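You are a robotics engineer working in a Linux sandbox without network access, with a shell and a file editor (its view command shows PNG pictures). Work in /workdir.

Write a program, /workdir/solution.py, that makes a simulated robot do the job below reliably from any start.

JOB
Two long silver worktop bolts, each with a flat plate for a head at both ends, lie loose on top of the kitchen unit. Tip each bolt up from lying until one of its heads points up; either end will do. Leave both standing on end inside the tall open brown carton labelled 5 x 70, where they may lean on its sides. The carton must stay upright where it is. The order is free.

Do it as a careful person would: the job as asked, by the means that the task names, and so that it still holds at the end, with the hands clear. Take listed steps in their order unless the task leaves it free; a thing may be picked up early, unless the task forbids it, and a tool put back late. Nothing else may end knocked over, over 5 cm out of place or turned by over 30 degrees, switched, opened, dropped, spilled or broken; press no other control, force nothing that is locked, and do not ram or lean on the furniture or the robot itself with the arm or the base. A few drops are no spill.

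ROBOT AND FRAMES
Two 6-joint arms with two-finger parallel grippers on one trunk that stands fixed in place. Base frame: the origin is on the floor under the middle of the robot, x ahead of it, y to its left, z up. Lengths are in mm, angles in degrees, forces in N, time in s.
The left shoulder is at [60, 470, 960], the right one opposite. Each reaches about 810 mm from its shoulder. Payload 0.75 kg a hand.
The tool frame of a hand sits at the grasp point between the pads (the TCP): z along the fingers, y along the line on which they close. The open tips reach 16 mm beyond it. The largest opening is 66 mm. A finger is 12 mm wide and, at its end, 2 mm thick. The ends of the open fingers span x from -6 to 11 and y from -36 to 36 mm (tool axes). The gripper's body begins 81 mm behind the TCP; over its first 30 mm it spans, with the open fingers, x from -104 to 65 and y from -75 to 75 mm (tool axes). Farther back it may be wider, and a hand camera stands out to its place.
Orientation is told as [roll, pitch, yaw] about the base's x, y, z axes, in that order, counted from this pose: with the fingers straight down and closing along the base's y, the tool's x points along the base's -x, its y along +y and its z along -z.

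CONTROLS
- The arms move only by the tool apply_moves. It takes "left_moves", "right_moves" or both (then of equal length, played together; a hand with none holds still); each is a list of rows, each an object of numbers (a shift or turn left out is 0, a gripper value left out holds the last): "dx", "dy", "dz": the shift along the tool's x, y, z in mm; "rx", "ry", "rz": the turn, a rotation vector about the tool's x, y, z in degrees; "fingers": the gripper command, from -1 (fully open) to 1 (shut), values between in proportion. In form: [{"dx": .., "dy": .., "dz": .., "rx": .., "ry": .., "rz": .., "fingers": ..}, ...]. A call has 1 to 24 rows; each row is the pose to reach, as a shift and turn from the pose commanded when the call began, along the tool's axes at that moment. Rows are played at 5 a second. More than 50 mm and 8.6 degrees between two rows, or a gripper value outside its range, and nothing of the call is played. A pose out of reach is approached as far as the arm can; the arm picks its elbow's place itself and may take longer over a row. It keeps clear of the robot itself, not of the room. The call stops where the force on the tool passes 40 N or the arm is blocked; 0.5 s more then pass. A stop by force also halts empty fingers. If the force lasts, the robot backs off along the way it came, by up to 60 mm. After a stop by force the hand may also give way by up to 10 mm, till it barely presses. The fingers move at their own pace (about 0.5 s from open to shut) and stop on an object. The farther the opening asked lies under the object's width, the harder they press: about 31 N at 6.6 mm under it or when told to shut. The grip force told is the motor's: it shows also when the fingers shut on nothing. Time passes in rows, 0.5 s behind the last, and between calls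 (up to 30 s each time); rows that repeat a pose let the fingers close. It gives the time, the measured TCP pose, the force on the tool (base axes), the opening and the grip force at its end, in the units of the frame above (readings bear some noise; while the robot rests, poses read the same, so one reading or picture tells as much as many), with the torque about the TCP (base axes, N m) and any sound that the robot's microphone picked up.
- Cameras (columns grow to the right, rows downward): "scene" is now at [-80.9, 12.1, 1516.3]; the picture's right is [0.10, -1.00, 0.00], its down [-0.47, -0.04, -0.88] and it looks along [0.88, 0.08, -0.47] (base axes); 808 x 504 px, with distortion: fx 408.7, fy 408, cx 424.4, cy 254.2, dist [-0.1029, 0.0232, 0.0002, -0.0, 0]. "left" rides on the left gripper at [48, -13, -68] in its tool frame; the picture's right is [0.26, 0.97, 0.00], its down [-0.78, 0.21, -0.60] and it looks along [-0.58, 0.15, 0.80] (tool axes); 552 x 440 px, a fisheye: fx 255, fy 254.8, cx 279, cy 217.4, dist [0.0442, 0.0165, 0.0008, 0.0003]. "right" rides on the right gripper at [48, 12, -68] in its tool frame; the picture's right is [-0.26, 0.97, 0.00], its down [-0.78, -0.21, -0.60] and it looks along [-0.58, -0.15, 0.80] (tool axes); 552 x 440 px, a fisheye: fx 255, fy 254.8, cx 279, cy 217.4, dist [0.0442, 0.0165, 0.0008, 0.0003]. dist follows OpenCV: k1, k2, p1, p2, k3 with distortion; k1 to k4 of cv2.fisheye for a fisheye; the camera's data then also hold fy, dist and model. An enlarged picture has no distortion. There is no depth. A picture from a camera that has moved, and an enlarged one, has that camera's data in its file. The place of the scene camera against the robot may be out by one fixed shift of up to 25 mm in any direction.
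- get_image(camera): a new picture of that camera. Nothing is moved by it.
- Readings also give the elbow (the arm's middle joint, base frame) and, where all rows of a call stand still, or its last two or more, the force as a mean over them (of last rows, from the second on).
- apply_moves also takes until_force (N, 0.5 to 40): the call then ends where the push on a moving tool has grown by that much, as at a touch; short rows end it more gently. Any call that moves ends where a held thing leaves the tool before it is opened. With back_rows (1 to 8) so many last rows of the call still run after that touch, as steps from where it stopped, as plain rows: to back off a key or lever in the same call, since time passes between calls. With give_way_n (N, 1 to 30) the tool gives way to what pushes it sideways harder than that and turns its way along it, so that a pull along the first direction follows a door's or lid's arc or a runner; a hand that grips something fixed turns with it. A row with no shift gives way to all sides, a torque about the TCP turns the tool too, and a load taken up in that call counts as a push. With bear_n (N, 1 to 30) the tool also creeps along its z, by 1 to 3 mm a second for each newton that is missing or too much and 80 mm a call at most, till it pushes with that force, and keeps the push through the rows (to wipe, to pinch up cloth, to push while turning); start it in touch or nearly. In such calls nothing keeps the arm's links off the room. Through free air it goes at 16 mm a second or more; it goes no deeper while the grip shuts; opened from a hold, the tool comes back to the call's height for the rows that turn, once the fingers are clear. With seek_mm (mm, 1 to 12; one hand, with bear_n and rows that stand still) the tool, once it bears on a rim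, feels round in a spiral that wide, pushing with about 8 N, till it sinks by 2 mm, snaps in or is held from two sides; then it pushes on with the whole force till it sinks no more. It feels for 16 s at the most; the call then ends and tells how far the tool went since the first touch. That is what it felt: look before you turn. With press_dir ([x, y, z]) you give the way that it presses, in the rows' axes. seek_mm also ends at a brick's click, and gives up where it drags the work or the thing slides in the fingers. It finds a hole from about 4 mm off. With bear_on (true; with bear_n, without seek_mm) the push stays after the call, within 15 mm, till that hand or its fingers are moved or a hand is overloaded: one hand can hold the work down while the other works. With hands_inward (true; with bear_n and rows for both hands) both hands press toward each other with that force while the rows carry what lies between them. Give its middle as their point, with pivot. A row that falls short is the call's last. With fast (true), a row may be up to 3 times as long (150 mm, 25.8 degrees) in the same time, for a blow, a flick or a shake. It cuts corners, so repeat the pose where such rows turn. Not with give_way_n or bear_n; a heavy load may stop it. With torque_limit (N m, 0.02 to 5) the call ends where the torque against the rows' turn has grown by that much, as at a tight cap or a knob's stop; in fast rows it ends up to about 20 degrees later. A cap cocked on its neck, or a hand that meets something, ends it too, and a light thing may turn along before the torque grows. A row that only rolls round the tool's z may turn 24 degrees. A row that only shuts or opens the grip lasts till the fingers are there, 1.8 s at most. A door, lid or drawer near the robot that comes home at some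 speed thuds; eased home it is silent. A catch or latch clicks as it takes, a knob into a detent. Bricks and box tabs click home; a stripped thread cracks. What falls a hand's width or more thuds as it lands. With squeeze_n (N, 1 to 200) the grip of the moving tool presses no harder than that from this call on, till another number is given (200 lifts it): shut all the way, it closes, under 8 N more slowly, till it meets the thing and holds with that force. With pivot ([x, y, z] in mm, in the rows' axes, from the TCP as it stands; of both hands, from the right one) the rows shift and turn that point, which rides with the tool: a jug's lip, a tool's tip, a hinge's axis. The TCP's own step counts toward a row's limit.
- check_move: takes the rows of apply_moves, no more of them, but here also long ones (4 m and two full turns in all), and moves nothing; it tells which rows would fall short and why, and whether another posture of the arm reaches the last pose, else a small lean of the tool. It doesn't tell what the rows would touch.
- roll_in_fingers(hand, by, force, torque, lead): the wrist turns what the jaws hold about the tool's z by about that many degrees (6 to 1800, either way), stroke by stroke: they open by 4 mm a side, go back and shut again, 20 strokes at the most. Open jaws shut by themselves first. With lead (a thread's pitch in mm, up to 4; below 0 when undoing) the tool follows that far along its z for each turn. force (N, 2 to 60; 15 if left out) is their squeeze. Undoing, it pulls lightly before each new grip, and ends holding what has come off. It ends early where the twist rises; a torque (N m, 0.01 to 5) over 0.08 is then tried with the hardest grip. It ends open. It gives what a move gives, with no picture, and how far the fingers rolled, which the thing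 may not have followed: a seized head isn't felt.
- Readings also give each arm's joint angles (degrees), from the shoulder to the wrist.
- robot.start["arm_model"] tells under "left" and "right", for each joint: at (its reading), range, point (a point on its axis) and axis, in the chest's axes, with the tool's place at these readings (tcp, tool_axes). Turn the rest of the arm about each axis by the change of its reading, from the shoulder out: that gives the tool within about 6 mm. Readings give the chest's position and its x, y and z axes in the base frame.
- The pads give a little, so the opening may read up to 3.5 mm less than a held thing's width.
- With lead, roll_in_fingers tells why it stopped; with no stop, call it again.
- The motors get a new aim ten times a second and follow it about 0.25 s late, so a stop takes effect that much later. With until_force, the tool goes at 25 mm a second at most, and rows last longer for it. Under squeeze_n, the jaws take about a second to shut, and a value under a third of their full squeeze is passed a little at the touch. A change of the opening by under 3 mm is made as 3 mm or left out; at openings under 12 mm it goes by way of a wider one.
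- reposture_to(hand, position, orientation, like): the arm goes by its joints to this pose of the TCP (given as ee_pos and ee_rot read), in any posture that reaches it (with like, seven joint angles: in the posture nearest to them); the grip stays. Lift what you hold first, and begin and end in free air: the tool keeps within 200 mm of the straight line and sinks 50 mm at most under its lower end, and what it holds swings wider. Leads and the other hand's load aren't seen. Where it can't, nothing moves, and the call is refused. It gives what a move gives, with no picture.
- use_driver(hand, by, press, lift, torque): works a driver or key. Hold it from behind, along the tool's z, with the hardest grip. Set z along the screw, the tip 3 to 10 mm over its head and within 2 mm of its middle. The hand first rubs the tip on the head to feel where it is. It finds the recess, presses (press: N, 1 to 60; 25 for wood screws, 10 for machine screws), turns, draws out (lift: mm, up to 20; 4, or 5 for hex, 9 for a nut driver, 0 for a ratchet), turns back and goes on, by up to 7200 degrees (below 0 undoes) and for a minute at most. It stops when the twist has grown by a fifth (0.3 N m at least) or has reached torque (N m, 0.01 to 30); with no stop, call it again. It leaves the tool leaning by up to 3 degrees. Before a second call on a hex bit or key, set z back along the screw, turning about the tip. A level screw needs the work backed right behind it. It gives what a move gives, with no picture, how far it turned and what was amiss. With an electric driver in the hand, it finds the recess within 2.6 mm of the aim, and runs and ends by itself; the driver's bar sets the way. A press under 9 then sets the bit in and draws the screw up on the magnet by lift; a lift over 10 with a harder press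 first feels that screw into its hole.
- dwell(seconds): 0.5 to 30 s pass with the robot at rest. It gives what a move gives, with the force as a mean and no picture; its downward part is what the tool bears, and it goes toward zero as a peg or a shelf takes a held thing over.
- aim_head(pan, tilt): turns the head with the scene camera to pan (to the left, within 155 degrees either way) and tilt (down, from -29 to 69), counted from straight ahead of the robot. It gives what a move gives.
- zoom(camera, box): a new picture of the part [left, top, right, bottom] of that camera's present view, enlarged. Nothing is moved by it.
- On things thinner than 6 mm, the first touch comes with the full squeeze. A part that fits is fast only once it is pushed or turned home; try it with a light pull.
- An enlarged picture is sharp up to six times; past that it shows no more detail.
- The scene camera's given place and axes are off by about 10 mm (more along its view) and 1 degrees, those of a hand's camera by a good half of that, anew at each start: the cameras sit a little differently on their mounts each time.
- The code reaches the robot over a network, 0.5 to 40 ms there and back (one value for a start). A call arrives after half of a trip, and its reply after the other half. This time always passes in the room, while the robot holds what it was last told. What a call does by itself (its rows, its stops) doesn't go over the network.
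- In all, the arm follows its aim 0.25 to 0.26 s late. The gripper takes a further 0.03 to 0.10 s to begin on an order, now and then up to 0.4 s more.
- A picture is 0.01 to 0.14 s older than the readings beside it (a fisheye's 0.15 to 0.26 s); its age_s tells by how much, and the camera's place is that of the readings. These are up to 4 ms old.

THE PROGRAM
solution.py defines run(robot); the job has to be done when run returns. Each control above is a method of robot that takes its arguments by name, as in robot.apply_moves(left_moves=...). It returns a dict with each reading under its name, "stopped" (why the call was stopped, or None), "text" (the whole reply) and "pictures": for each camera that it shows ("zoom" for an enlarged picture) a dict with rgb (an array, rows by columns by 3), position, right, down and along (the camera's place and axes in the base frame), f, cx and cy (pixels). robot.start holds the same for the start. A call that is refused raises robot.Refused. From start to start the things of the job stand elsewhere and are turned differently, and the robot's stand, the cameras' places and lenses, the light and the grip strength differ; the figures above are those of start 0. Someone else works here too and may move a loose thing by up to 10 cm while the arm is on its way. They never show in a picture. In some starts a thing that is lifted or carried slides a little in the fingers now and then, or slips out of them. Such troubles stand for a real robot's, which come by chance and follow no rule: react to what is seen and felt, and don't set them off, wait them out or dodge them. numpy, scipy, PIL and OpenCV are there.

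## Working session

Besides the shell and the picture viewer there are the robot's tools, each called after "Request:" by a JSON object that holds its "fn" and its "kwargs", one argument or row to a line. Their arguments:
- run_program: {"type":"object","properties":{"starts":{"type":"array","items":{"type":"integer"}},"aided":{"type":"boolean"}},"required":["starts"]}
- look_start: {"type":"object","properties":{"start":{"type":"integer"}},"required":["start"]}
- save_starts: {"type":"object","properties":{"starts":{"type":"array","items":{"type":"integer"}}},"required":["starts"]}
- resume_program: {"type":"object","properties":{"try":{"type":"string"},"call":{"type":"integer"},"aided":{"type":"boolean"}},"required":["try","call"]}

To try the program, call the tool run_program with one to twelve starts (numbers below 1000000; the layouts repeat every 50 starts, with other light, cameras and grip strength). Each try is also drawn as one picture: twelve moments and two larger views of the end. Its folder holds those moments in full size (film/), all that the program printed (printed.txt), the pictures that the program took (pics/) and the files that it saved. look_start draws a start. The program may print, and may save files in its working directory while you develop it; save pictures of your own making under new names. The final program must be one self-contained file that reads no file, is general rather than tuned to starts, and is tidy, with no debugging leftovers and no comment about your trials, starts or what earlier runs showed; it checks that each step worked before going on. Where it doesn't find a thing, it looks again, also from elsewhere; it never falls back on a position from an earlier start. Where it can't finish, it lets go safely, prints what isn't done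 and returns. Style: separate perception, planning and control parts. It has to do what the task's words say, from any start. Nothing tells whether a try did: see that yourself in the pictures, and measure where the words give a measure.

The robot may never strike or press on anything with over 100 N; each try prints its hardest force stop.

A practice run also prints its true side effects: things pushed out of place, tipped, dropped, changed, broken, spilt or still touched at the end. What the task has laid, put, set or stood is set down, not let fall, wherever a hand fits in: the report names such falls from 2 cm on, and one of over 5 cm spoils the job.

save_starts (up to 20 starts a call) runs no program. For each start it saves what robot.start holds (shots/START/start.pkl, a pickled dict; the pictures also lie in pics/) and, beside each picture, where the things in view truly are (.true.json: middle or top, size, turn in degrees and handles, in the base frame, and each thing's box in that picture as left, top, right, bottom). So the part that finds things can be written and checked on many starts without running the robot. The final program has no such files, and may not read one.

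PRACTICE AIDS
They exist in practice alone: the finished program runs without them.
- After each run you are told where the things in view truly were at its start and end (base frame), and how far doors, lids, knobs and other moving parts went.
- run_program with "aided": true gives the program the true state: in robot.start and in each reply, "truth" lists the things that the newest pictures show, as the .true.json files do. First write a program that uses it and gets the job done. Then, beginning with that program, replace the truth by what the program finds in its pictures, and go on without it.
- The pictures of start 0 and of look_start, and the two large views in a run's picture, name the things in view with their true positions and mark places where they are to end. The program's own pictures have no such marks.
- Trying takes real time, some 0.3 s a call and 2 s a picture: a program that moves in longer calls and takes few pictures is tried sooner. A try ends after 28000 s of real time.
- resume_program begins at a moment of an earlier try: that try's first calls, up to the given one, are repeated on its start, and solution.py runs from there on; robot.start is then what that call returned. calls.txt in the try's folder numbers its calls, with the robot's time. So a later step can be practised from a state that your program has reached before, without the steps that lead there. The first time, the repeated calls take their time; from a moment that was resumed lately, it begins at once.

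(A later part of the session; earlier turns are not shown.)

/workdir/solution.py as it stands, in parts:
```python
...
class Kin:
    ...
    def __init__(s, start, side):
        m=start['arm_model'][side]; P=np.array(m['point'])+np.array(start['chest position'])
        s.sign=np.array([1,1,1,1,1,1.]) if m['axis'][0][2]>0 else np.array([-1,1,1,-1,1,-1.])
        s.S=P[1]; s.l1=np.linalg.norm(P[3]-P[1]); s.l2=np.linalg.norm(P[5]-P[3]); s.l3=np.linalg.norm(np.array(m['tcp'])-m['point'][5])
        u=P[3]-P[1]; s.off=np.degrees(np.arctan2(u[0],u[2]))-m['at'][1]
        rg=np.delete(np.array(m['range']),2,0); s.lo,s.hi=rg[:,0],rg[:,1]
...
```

View /workdir/dbg/m.png

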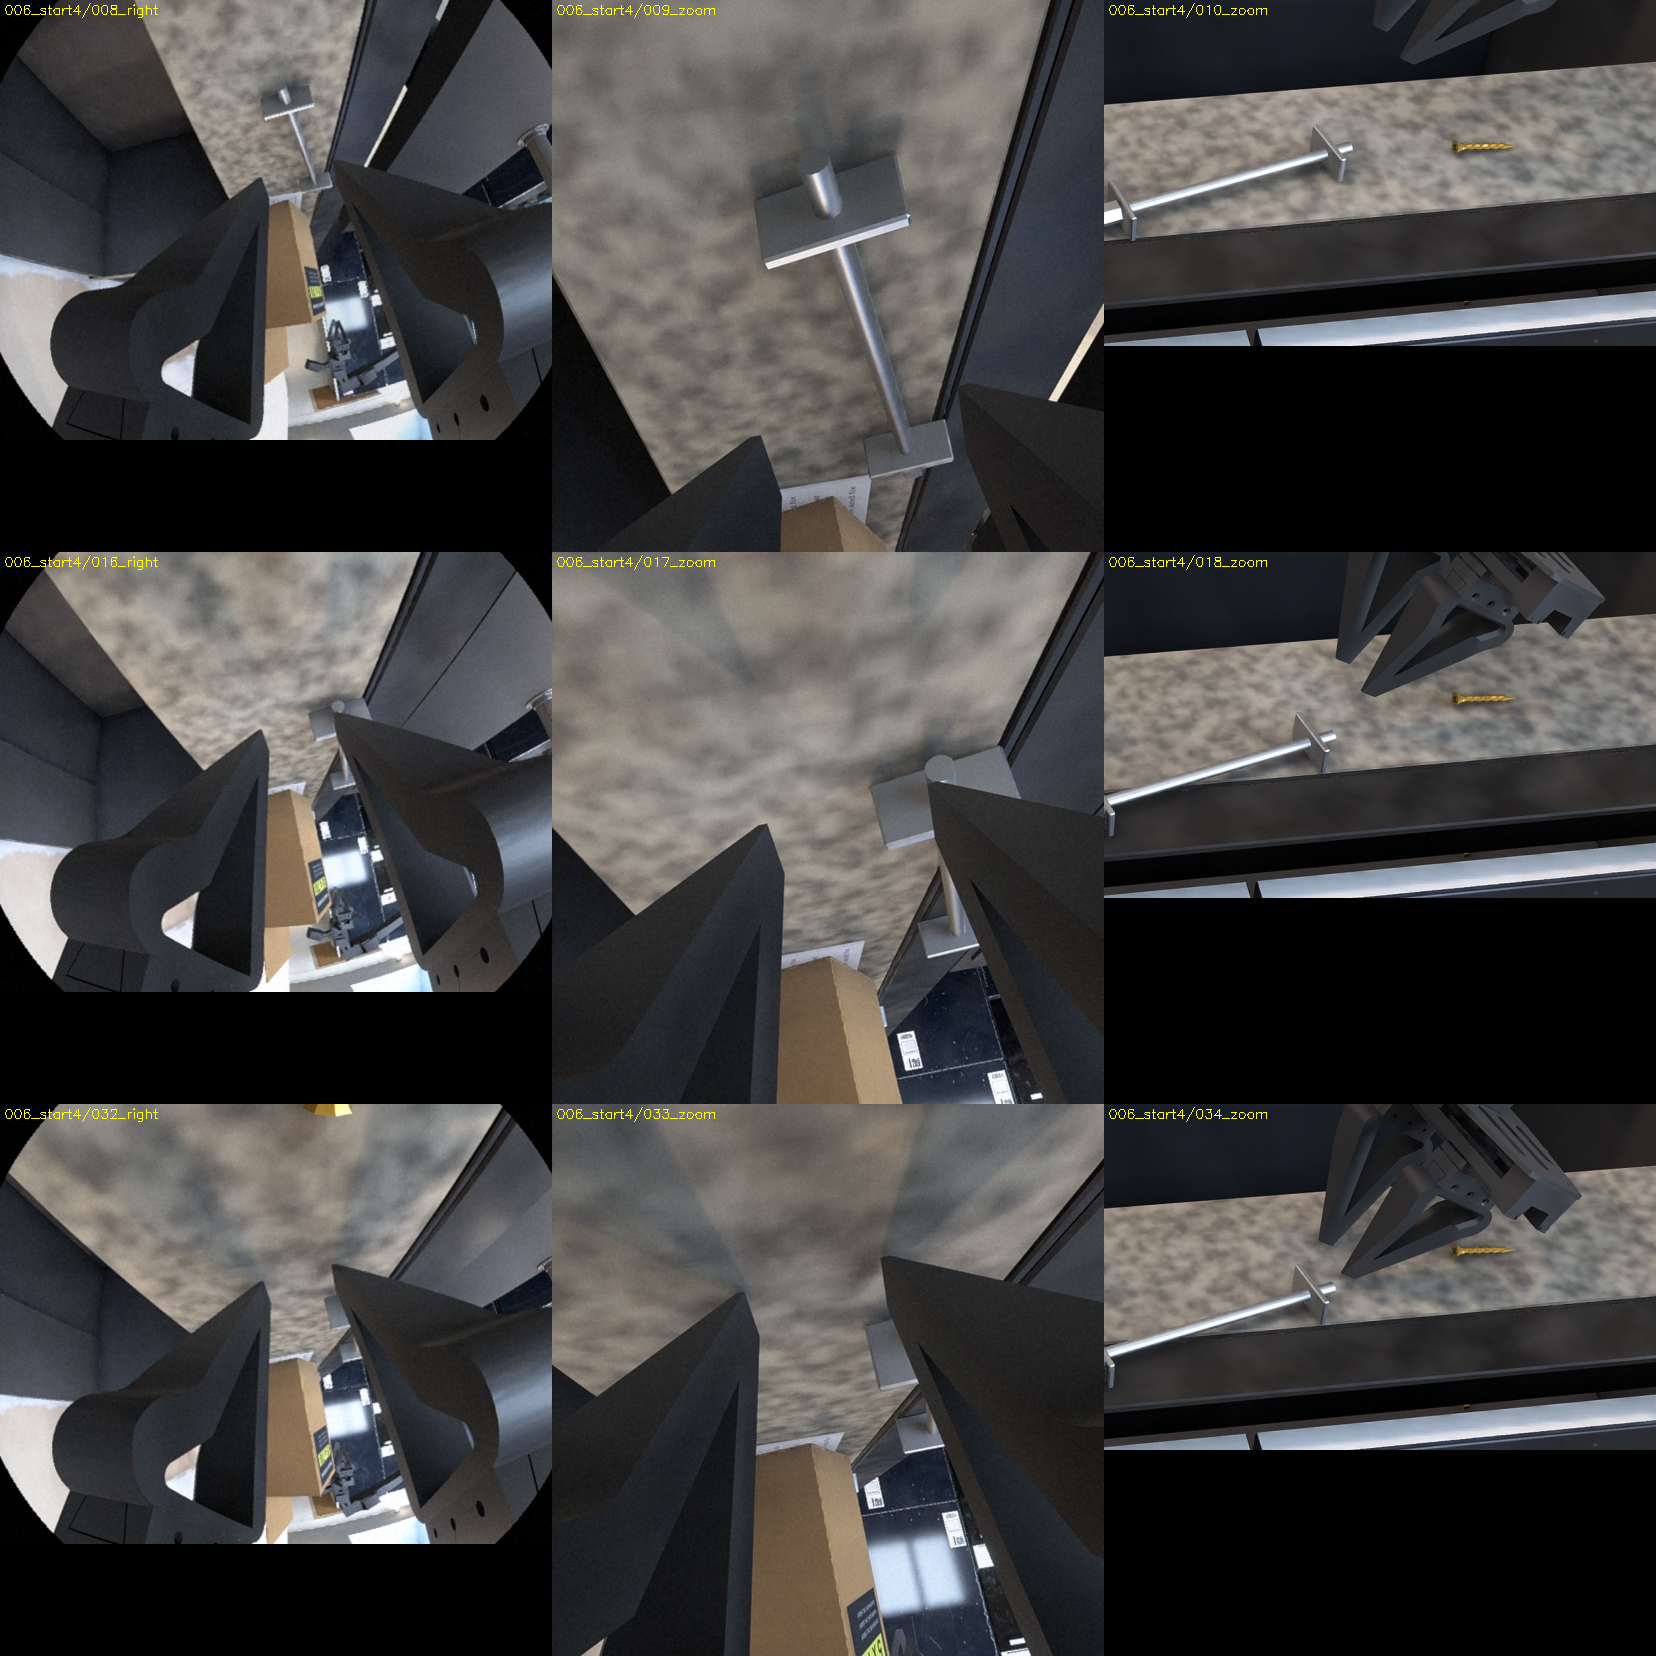

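```bash
cd /workdir
mkdir -p src; cat > src/a_geometry.py <<'EOF'
"""Stand two worktop bolts on end in an open carton.

Parts: geometry, perception (edge models fitted to pictures), planning (grips, reach and
clearance), control (the soft arms) and the job itself. Lengths are in mm, angles in degrees,
and a pose is a 4 x 4 matrix.
"""
import itertools

import cv2
import numpy as np
from numpy.lib.stride_tricks import sliding_window_view
from scipy.spatial.transform import Rotation

# ======================================================================================
# Geometry
# ======================================================================================

X, Y, Z = np.eye(3)


def unit(v):
    v = np.asarray(v, float)
    return v / np.maximum(np.linalg.norm(v, axis=-1, keepdims=True), 1e-9)


def rot(vector):
    """The rotation matrix (or matrices) of a rotation vector in degrees."""
    return Rotation.from_rotvec(vector, degrees=True).as_matrix()


def rotvec(matrix):
    return Rotation.from_matrix(matrix).as_rotvec(degrees=True)


def make_pose(position=(0, 0, 0), axes=np.eye(3)):
    position, axes = np.asarray(position, float), np.asarray(axes, float)
    pose = np.zeros(np.broadcast_shapes(position.shape[:-1], axes.shape[:-2]) + (4, 4))
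    pose[..., :3, :3], pose[..., :3, 3], pose[..., 3, 3] = axes, position, 1
    return pose


def inv(pose):
    back = np.swapaxes(pose[..., :3, :3], -1, -2)
    return make_pose(-(back @ pose[..., :3, 3:])[..., 0], back)


def carry(pose, points):
    """Points of a pose's own frame, in the frame that the pose is given in."""
    return points @ np.swapaxes(pose[..., :3, :3], -1, -2) + pose[..., None, :3, 3]


def moved(pose, shift=(0, 0, 0), turn=(0, 0, 0)):
    """A pose shifted, and turned about its own origin, along the outer axes."""
    return make_pose(pose[..., :3, 3] + shift, rot(turn) @ pose[..., :3, :3])


def offset(pose, start):
    """The shift and turn (six numbers) that take start to pose."""
    return np.r_[pose[:3, 3] - start[:3, 3], rotvec(pose[:3, :3] @ start[:3, :3].T)]


def gap(pose, start):
    """The distance and the angle between two poses."""
    step = offset(pose, start)
    return np.linalg.norm(step[:3]), np.linalg.norm(step[3:])


def blend(start, end, share):
    step = share * offset(end, start)
    return moved(start, step[:3], step[3:])


def heading(vector):
    return np.degrees(np.arctan2(vector[1], vector[0]))


def level(angle):
    """The level unit vector (or vectors) with this heading."""
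    angle = np.radians(angle)
    return np.stack([np.cos(angle), np.sin(angle), 0 * angle], -1)


def angle_between(a, b):
    return np.degrees(np.arccos(np.clip(unit(a) @ unit(b), -1, 1)))


class Kinematics:
    """Closed-form model of one arm, measured from the robot's own description of it.

    Joints: waist, shoulder, elbow, forearm roll, wrist pitch, wrist roll. The elbow is up and
    the wrist pitch is positive, which is the posture that the arm starts in.
    """

    def __init__(self, start, side):
        model = start["arm_model"][side]
        points = np.array(model["point"])
        upper = points[3] - points[1]
        self.shoulder = points[1] + start["chest position"]
        self.upper = np.linalg.norm(upper)
        self.fore = np.linalg.norm(points[5] - points[3])
        self.hand = np.linalg.norm(model["tcp"] - points[5])
        self.bend = np.degrees(np.arctan2(upper[0], upper[2])) - model["at"][1]
        self.low, self.high = np.delete(np.array(model["range"], float), 2, 0).T

    def joints(self, poses):
        axes = poses[..., :3, :3]
        wrist = poses[..., :3, 3] - self.hand * axes[..., 2] - self.shoulder
        far = np.linalg.norm(wrist, axis=-1)
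        a, b = self.upper, self.fore
        waist = np.arctan2(wrist[..., 1], wrist[..., 0])
        slope = np.arctan2(np.hypot(wrist[..., 0], wrist[..., 1]), wrist[..., 2])
        upper = slope - np.arccos(np.clip((a * a + far * far - b * b) / (2 * a * far), -1, 1))
        fore = slope + np.arccos(np.clip((b * b + far * far - a * a) / (2 * b * far), -1, 1))
        forearm = Rotation.from_euler("ZY", np.stack([waist, fore], -1).reshape(-1, 2))
        m = np.swapaxes(forearm.as_matrix().reshape(axes.shape), -1, -2) @ axes
        q = np.degrees(np.stack([waist, upper, fore - upper,
                                 np.arctan2(m[..., 1, 2], m[..., 0, 2]),
                                 np.arccos(np.clip(m[..., 2, 2], -1, 1)),
                                 np.arctan2(m[..., 2, 1], -m[..., 2, 0])], -1))
        return q + self.bend * np.array([0, -1, 1, 0, 0, 0])

    def links(self, q):
        """The elbow, the wrist and the tool's pose at these joint angles."""
        q = np.asarray(q, float)
        waist = rot(q[..., 0:1] * Z)
        forearm = waist @ rot((q[..., 1:2] + q[..., 2:3]) * Y)
        axes = forearm @ rot(q[..., 3:4] * Z) @ rot(q[..., 4:5] * Y) @ rot(q[..., 5:6] * Z)
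        elbow = self.shoulder + self.upper * (waist @ rot((q[..., 1:2] + self.bend) * Y))[..., 2]
        wrist = elbow + self.fore * forearm[..., 2]
        return elbow, wrist, make_pose(wrist + self.hand * axes[..., 2], axes)

    def pose(self, q):
        return self.links(q)[2]

    def margin(self, poses):
        """Degrees left to a joint's end, to a stretched elbow or to a straight wrist."""
        q = self.joints(poses)
        low = np.maximum(self.low, [-180, -180, self.bend + 10, -180, 10, -180])
        return np.minimum(q - low, self.high - q).min(-1)
EOF
cat > dev/exp4.py <<'EOF'
import pickle
R0=np.diag([-1.,1,-1])
class Arm:
    def __init__(s,robot,side):
        s.robot,s.side=robot,side; s.last=robot.start; s.kin=Kinematics(robot.start,side); s.cmd=s.meas(); s.home=s.cmd; s.f=-1; s.log=[]
    def meas(s): return make_pose(s.last[s.side+'_ee_pos'],Rotation.from_euler('xyz',s.last[s.side+'_ee_rot'],degrees=True).as_matrix()@R0)
    def play(s,poses,hold=1):
        poses=list(poses)+[poses[-1]]*hold
        while poses:
            ch,poses=poses[:22],poses[22:]; rows=[]
            for P in ch:
                D=inv(s.cmd)@P; rows.append(dict(zip(['dx','dy','dz','rx','ry','rz','fingers'],map(float,[*D[:3,3],*rotvec(D[:3,:3]),s.f]))))
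            s.last=s.robot.apply_moves(**{s.side+'_moves':rows}); s.cmd=ch[-1]
            if s.last['stopped'] or 'out of reach' in s.last['text']: print('STOP',s.last['text'][-500:]); s.cmd=s.meas(); break
        s.log.append((s.kin.joints(s.cmd),s.kin.joints(s.meas()),s.last[s.side+'_ft_force'],s.last[s.side+'_grip_width'],s.last['clock']))
    def line(s,P,step=25,hold=1):
        d,a=gap(P,s.cmd); n=int(max(d/step,a/7))+1
        s.play([blend(s.cmd,P,k/n) for k in range(1,n+1)],hold)
    def joint(s,P):
        q0,q1=s.kin.joints(s.cmd),s.kin.joints(P)
        for n in range(1,200):
            ps=s.kin.pose(q0+np.linspace(0,1,n+1)[:,None]*(q1-q0)); g=np.array([gap(a,b) for a,b in zip(ps,ps[1:])]).max(0)
            if g[0]<35 and g[1]<8: break
        s.play(list(ps[1:]))
    def settle(s,P,n=2):
        for k in range(n):
            e=offset(P,s.meas())
            if np.linalg.norm(e[:3])<1: break
            s.line(moved(s.cmd,e[:3],e[3:]))
def proj(pic,P):
    P=np.atleast_2d(P)-pic['position']; C=np.c_[P@pic['right'],P@pic['down'],P@pic['along']]
    K=np.array([[pic['f'],0,pic['cx']],[0,pic.get('fy',pic['f']),pic['cy']],[0,0,1.]])
    if pic.get('model')=='fisheye': return cv2.fisheye.distortPoints((C[:,:2]/C[:,2:])[None],K,np.array(pic['dist']))[0]
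    return cv2.projectPoints(C,np.zeros(3),np.zeros(3),K,np.array(pic.get('dist',np.zeros(5)),float))[0][:,0]
DATA=[]
def keep(r,tag,arms):
    p=list(r['pictures'].values())[0]
    DATA.append(dict(tag=tag,pic=p,truth=r.get('truth'),hands={a.side:(a.meas(),a.last[a.side+'_grip_width']) for a in arms})); return p
def zoom_at(robot,pic,P,hw,hh,cam,tag,arms):
    u,v=proj(pic,P)[0]; k=pic['f']/np.linalg.norm(np.asarray(P)-pic['position']); H,W=pic['rgb'].shape[:2]
    return keep(robot.zoom(camera=cam,box=[max(0,int(u-hw*k)),max(0,int(v-hh*k)),min(W,int(u+hw*k)),min(H,int(v+hh*k))]),tag,arms)
def end_grip(b,sgn,t=30):
    a=level(b['yaw']); plate=56
    if a[1]*sgn<0: a=-a; plate=63
    t=np.radians(t); z=-np.cos(t)*Z-np.sin(t)*a; x=-np.cos(t)*a+np.sin(t)*Z
    G=np.array(b['centre'])+a*(plate+1.5+8*np.cos(t)+16*np.sin(t))+Z*(16*np.cos(t)+2*np.sin(t)+1-8)
    return make_pose(G,np.column_stack([x,np.cross(z,x),z])),a
EOF
cat > dev/exp4run.py <<'EOF'
def run(robot):
    th=robot.start['truth']; arms=[Arm(robot,'left'),Arm(robot,'right')]
    bs=sorted([t for t in th if 'bolt' in t['name']],key=lambda t:-t['centre'][1]); c=[t for t in th if 'box' in t['name']][0]
    pan=heading(np.array(c['centre'])-[-200,0,0])
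    for dp in (25,-25,0):
        robot.aim_head(pan=pan+dp,tilt=42); pic=keep(robot.get_image(camera='scene'),'scene',arms)
        zoom_at(robot,pic,c['centre'],90,115,'scene','carton',arms)
        if dp==0:
            for b in bs: zoom_at(robot,pic,b['centre'],150,90,'scene','bolt',arms)
    rng=np.random.default_rng(0)
    for A,b,sgn in zip(arms,bs,(1,-1)):
        for t in (30,20,10,0):
            G,a=end_grip(b,sgn,t); m=min(A.kin.margin(moved(G,h*Z)) for h in (0,80,140))
            if m>4: break
        print(A.side,t,m,A.kin.joints(G).round())
        if m<=4: continue
        A.joint(moved(G,140*Z+20*a))
        for h in (80,25):
            P=moved(G,h*Z); A.line(P); A.settle(P)
            hp=keep(robot.get_image(camera=A.side),A.side+'_hover%d'%h,arms)
            zoom_at(robot,hp,np.array(b['centre'])+a*35,70,60,A.side,A.side+'_zoom%d'%h,arms)
        P=moved(G,70*Z); A.line(P)
        for k in range(10): A.line(moved(P,rng.uniform(-12,12,3),rng.uniform(-3,3,3)))
        A.line(moved(G,140*Z+20*a)); A.joint(A.home)
    pickle.dump(dict(data=DATA,logs={a.side:a.log for a in arms},start=robot.start),open('data.pkl','wb'))
EOF
cat src/a_geometry.py dev/exp4.py dev/exp4run.py > solution.py; python3 -c "
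import pickle,numpy as np
exec(open('solution.py').read())
st=pickle.load(open('shots/4/start.pkl','rb'))
class R: start=st
for s in ('left','right'):
    A=Arm(R,s); q=A.kin.joints(A.cmd); print(q.round(2), gap(A.kin.pose(q),A.cmd), st[s+'_joint angles'])
"
```

```text
[-1.0000e-02 -1.9270e+01  9.0800e+01 -1.1000e-01  1.0888e+02 -1.5000e-01] (np.float64(1.1368683772161603e-13), np.float64(8.458884285365753e-15)) [0.0, -19.3, 0.0, 90.8, 0.1, 108.9, 0.1]
[ 4.0000e-02 -1.9370e+01  9.0820e+01 -1.1000e-01  1.0885e+02 -2.0000e-01] (np.float64(2.2737367544323206e-13), np.float64(2.2281839936295852e-15)) [0.1, -19.3, 0.0, 90.8, -0.1, 108.9, -0.2]
```

Request:
{"fn": "run_program", "kwargs": {
  "starts": [0,1,3,6,7,8],
  "aided": true
}}

```text
start 0: the program ran to its end; ended at 56 s after 58 calls; force stops 0; side effects: none; picture: runs/007_start0/film.png
truly, at the start (base frame, mm): worktop bolt middle [463.0, -225.0, 953.0], turned 76.0 degrees; open box of five by seventy screws middle [487.0, 10.0, 1047.0], turned 133.0 degrees; worktop bolt middle [502.0, 154.0, 953.0], turned -103.0 degrees; brass screw middle [470.0, -339.0, 949.0], turned -90.0 degrees
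truly, at the end (base frame, mm): worktop bolt middle [463.0, -225.0, 953.0], turned 76.0 degrees; open box of five by seventy screws middle [487.0, 10.0, 1047.0], turned 133.0 degrees; worktop bolt middle [502.0, 154.0, 953.0], turned -103.0 degrees; brass screw middle [470.0, -339.0, 949.0], turned -90.0 degrees
truly, parts that move: east base cupboard right door turns from 0 (shut) to 100 (open) degrees: 0 at the start, 0 to 0 on the way, 0 at the end
left 30 14.075199546982013 [-16.  31.  68. -30.  80. -88.]
right 30 45.69008154954085 [ 11.   6. 107.  32.  58. 100.]

start 1: the program ran to its end; ended at 54 s after 56 calls; force stops 0; side effects: none; picture: runs/007_start1/film.png
truly, at the start (base frame, mm): worktop bolt middle [399.0, -346.0, 953.0], turned -98.0 degrees; open box of five by seventy screws middle [398.0, -148.0, 1047.0], turned -75.0 degrees; worktop bolt middle [377.0, 32.0, 953.0], turned 87.0 degrees; brass screw middle [370.0, -485.0, 949.0], turned -90.0 degrees; hob unit top drawer middle [467.0, 642.0, 817.0], slid to 0.0 (shut 0.0, open 400.0)
truly, at the end (base frame, mm): worktop bolt middle [399.0, -346.0, 953.0], turned -98.0 degrees; open box of five by seventy screws middle [398.0, -148.0, 1047.0], turned -75.0 degrees; worktop bolt middle [365.0, 116.0, 953.0], turned 86.0 degrees; brass screw middle [370.0, -485.0, 949.0], turned -90.0 degrees; hob unit top drawer middle [467.0, 642.0, 817.0], slid to 0.0 (shut 0.0, open 400.0)
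truly, parts that move: hob unit top drawer slides from 0 (shut) to 400 (open) mm: 0 at the start, 0 to 0 on the way, 0 at the end; east base cupboard right door turns from 0 (shut) to 100 (open) degrees: 0 at the start, 0 to 0 on the way, 0 at the end
left 30 45.5741890091033 [ -39.   16.   94.  -29.   56. -113.]
right 30 34.35505091108388 [ -8.  -2. 118.  33.  68.  76.]

start 3: the program ran to its end; ended at 27 s after 34 calls; force stops 0; side effects: none; picture: runs/007_start3/film.png
truly, at the start (base frame, mm): worktop bolt middle [377.0, -164.0, 953.0], turned 47.0 degrees; open box of five by seventy screws middle [373.0, 48.0, 1047.0], turned 159.0 degrees; worktop bolt middle [367.0, 189.0, 954.0], turned -127.0 degrees; brass screw middle [370.0, -316.0, 949.0], turned -90.0 degrees
truly, at the end (base frame, mm): worktop bolt middle [377.0, -164.0, 953.0], turned 47.0 degrees; open box of five by seventy screws middle [373.0, 48.0, 1047.0], turned 159.0 degrees; worktop bolt middle [367.0, 189.0, 954.0], turned -127.0 degrees; brass screw middle [370.0, -316.0, 949.0], turned -90.0 degrees
truly, parts that move: east base cupboard left door turns from 0 (shut) to 100 (open) degrees: 0 at the start, 0 to 0 on the way, 0 at the end
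left 30 19.567861441676087 [-18.  18.  89. -28.  84. -65.]
right 0 -1.395150617263539 [ 43.   4. 104.   0.  72. 176.]

start 6: the program ran to its end; ended at 50 s after 55 calls; force stops 0; side effects: none; picture: runs/007_start6/film.png
truly, at the start (base frame, mm): worktop bolt middle [357.0, -222.0, 953.0], turned 103.0 degrees; open box of five by seventy screws middle [396.0, -72.0, 1047.0], turned 115.0 degrees; worktop bolt middle [338.0, 70.0, 954.0], turned -89.0 degrees; brass screw middle [370.0, -447.0, 949.0], turned -90.0 degrees; hob unit top drawer middle [467.0, 642.0, 817.0], slid to 0.0 (shut 0.0, open 400.0)
truly, at the end (base frame, mm): worktop bolt middle [357.0, -222.0, 953.0], turned 103.0 degrees; open box of five by seventy screws middle [396.0, -72.0, 1047.0], turned 115.0 degrees; worktop bolt middle [338.0, 70.0, 954.0], turned -89.0 degrees; brass screw middle [370.0, -447.0, 949.0], turned -90.0 degrees; hob unit top drawer middle [467.0, 642.0, 817.0], slid to 0.0 (shut 0.0, open 400.0)
truly, parts that move: hob unit top drawer slides from 0 (shut) to 400 (open) mm: 0 at the start, 0 to 0 on the way, 0 at the end; east base cupboard left door turns from 0 (shut) to 100 (open) degrees: 0 at the start, 0 to 0 on the way, 0 at the end
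left 30 40.09539791978451 [ -39.    4.  110.  -30.   50. -113.]
right 30 33.73156508972882 [ 12.   2. 112.  32.  69.  77.]

start 7: the program ran to its end; ended at 54 s after 57 calls; force stops 0; side effects: none; picture: runs/007_start7/film.png
truly, at the start (base frame, mm): worktop bolt middle [459.0, -184.0, 953.0], turned 102.0 degrees; open box of five by seventy screws middle [474.0, -1.0, 1047.0], turned 87.0 degrees; worktop bolt middle [495.0, 168.0, 953.0], turned 102.0 degrees; brass screw middle [470.0, -312.0, 949.0], turned -90.0 degrees
truly, at the end (base frame, mm): worktop bolt middle [459.0, -184.0, 953.0], turned 102.0 degrees; open box of five by seventy screws middle [474.0, -1.0, 1047.0], turned 87.0 degrees; worktop bolt middle [495.0, 168.0, 953.0], turned 102.0 degrees; brass screw middle [470.0, -312.0, 949.0], turned -90.0 degrees
truly, parts that move: east base cupboard left door turns from 0 (shut) to 100 (open) degrees: 0 at the start, 0 to 0 on the way, 0 at the end; east base cupboard right door turns from 0 (shut) to 100 (open) degrees: 0 at the start, 0 to 0 on the way, 0 at the end
left 30 44.947186809152925 [ -18.   16.   94.  -30.   58. -107.]
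right 30 28.889080830634427 [14. 21. 86. 31. 75. 83.]

start 8: the program ran to its end; ended at 51 s after 57 calls; force stops 0; side effects: none; picture: runs/007_start8/film.png
truly, at the start (base frame, mm): worktop bolt middle [432.0, -193.0, 953.0], turned -53.0 degrees; open box of five by seventy screws middle [416.0, 22.0, 1047.0], turned -90.0 degrees; worktop bolt middle [445.0, 184.0, 953.0], turned 79.0 degrees; brass screw middle [420.0, -401.0, 949.0], turned -90.0 degrees
truly, at the end (base frame, mm): worktop bolt middle [432.0, -193.0, 953.0], turned -53.0 degrees; open box of five by seventy screws middle [416.0, 22.0, 1047.0], turned -90.0 degrees; worktop bolt middle [445.0, 184.0, 953.0], turned 79.0 degrees; brass screw middle [420.0, -401.0, 949.0], turned -90.0 degrees
truly, parts that move: east base cupboard right door turns from 0 (shut) to 100 (open) degrees: 0 at the start, 0 to 0 on the way, 0 at the end
left 30 31.56367679071495 [-16.  18.  90. -32.  72. -85.]
right 30 10.31854246999606 [16. 30. 71. 28. 91. 67.]
```

```bash
cd /workdir; ls runs/007_start0; python3 - <<'EOF'
import pickle,numpy as np,cv2
np.set_printoptions(precision=2,suppress=True,linewidth=160)
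exec(open('src/a_geometry.py').read())
import matplotlib
EOF
python3 - <<'EOF'
import pickle,numpy as np,cv2
np.set_printoptions(precision=2,suppress=True,linewidth=160)
canvas=np.full((600,1800,3),255,np.uint8); cols=[(255,0,0),(0,160,0),(0,0,255),(0,160,160),(160,0,160),(0,0,0)]
for si,s in enumerate([0,1,3,6,7,8]):
    d=pickle.load(open(f'runs/007_start{s}/data.pkl','rb'))
    for ai,(side,log) in enumerate(d['logs'].items()):
        if not log: continue
        c=np.array([l[0] for l in log]); m=np.array([l[1] for l in log])
        want=c[1:]-m[:-1]; err=(c-m)[1:]
        sel=slice(0,-1)
        for j in range(6):
            for w,e in zip(want[sel,j],err[sel,j]):
                cv2.circle(canvas,(int(j*300+150+np.clip(w,-4.8,4.8)*30),int(ai*300+150-e*80)),2,cols[si],-1)
for j in range(6):
    for ai in range(2):
        cv2.line(canvas,(j*300,ai*300+150),(j*300+295,ai*300+150),(128,128,128)); cv2.line(canvas,(j*300+150,ai*300+70),(j*300+150,ai*300+230),(128,128,128))
cv2.imwrite('dbg/m.png',canvas)
d=pickle.load(open(f'runs/007_start0/data.pkl','rb')); print([(x['tag'],x['pic']['rgb'].shape[:2],x['pic']['f']) for x in d['data']])
ims=[]
for s in (0,6,8):
    d=pickle.load(open(f'runs/007_start{s}/data.pkl','rb'))
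    ims.append(np.hstack([cv2.resize(x['pic']['rgb'][:,:,::-1],(440,380),interpolation=cv2.INTER_AREA) for x in d['data'] if '_zoom' in x['tag']]))
cv2.imwrite('dbg/m2.png',np.vstack(ims))
EOF
```

```text
calls.txt
data.pkl
film
film.png
pics
printed.txt
solution.py
[('scene', (504, 808), 408.7), ('carton', (507, 808), 1573.8), ('scene', (504, 808), 408.7), ('carton', (507, 808), 1562.5), ('scene', (504, 808), 408.7), ('carton', (507, 808), 1592.2), ('bolt', (507, 808), 2153.7), ('bolt', (507, 808), 2086.5), ('left_hover80', (440, 552), 255.0), ('left_zoom80', (552, 552), 570.3), ('left_hover25', (440, 552), 255.0), ('left_zoom25', (552, 552), 328.7), ('right_hover80', (440, 552), 255.0), ('right_zoom80', (552, 552), 568.1), ('right_hover25', (440, 552), 255.0), ('right_zoom25', (552, 552), 334.3)]Traceback (most recent call last):
  File "<stdin>", line 4, in <module>
ModuleNotFoundError: No module named 'matplotlib'
```

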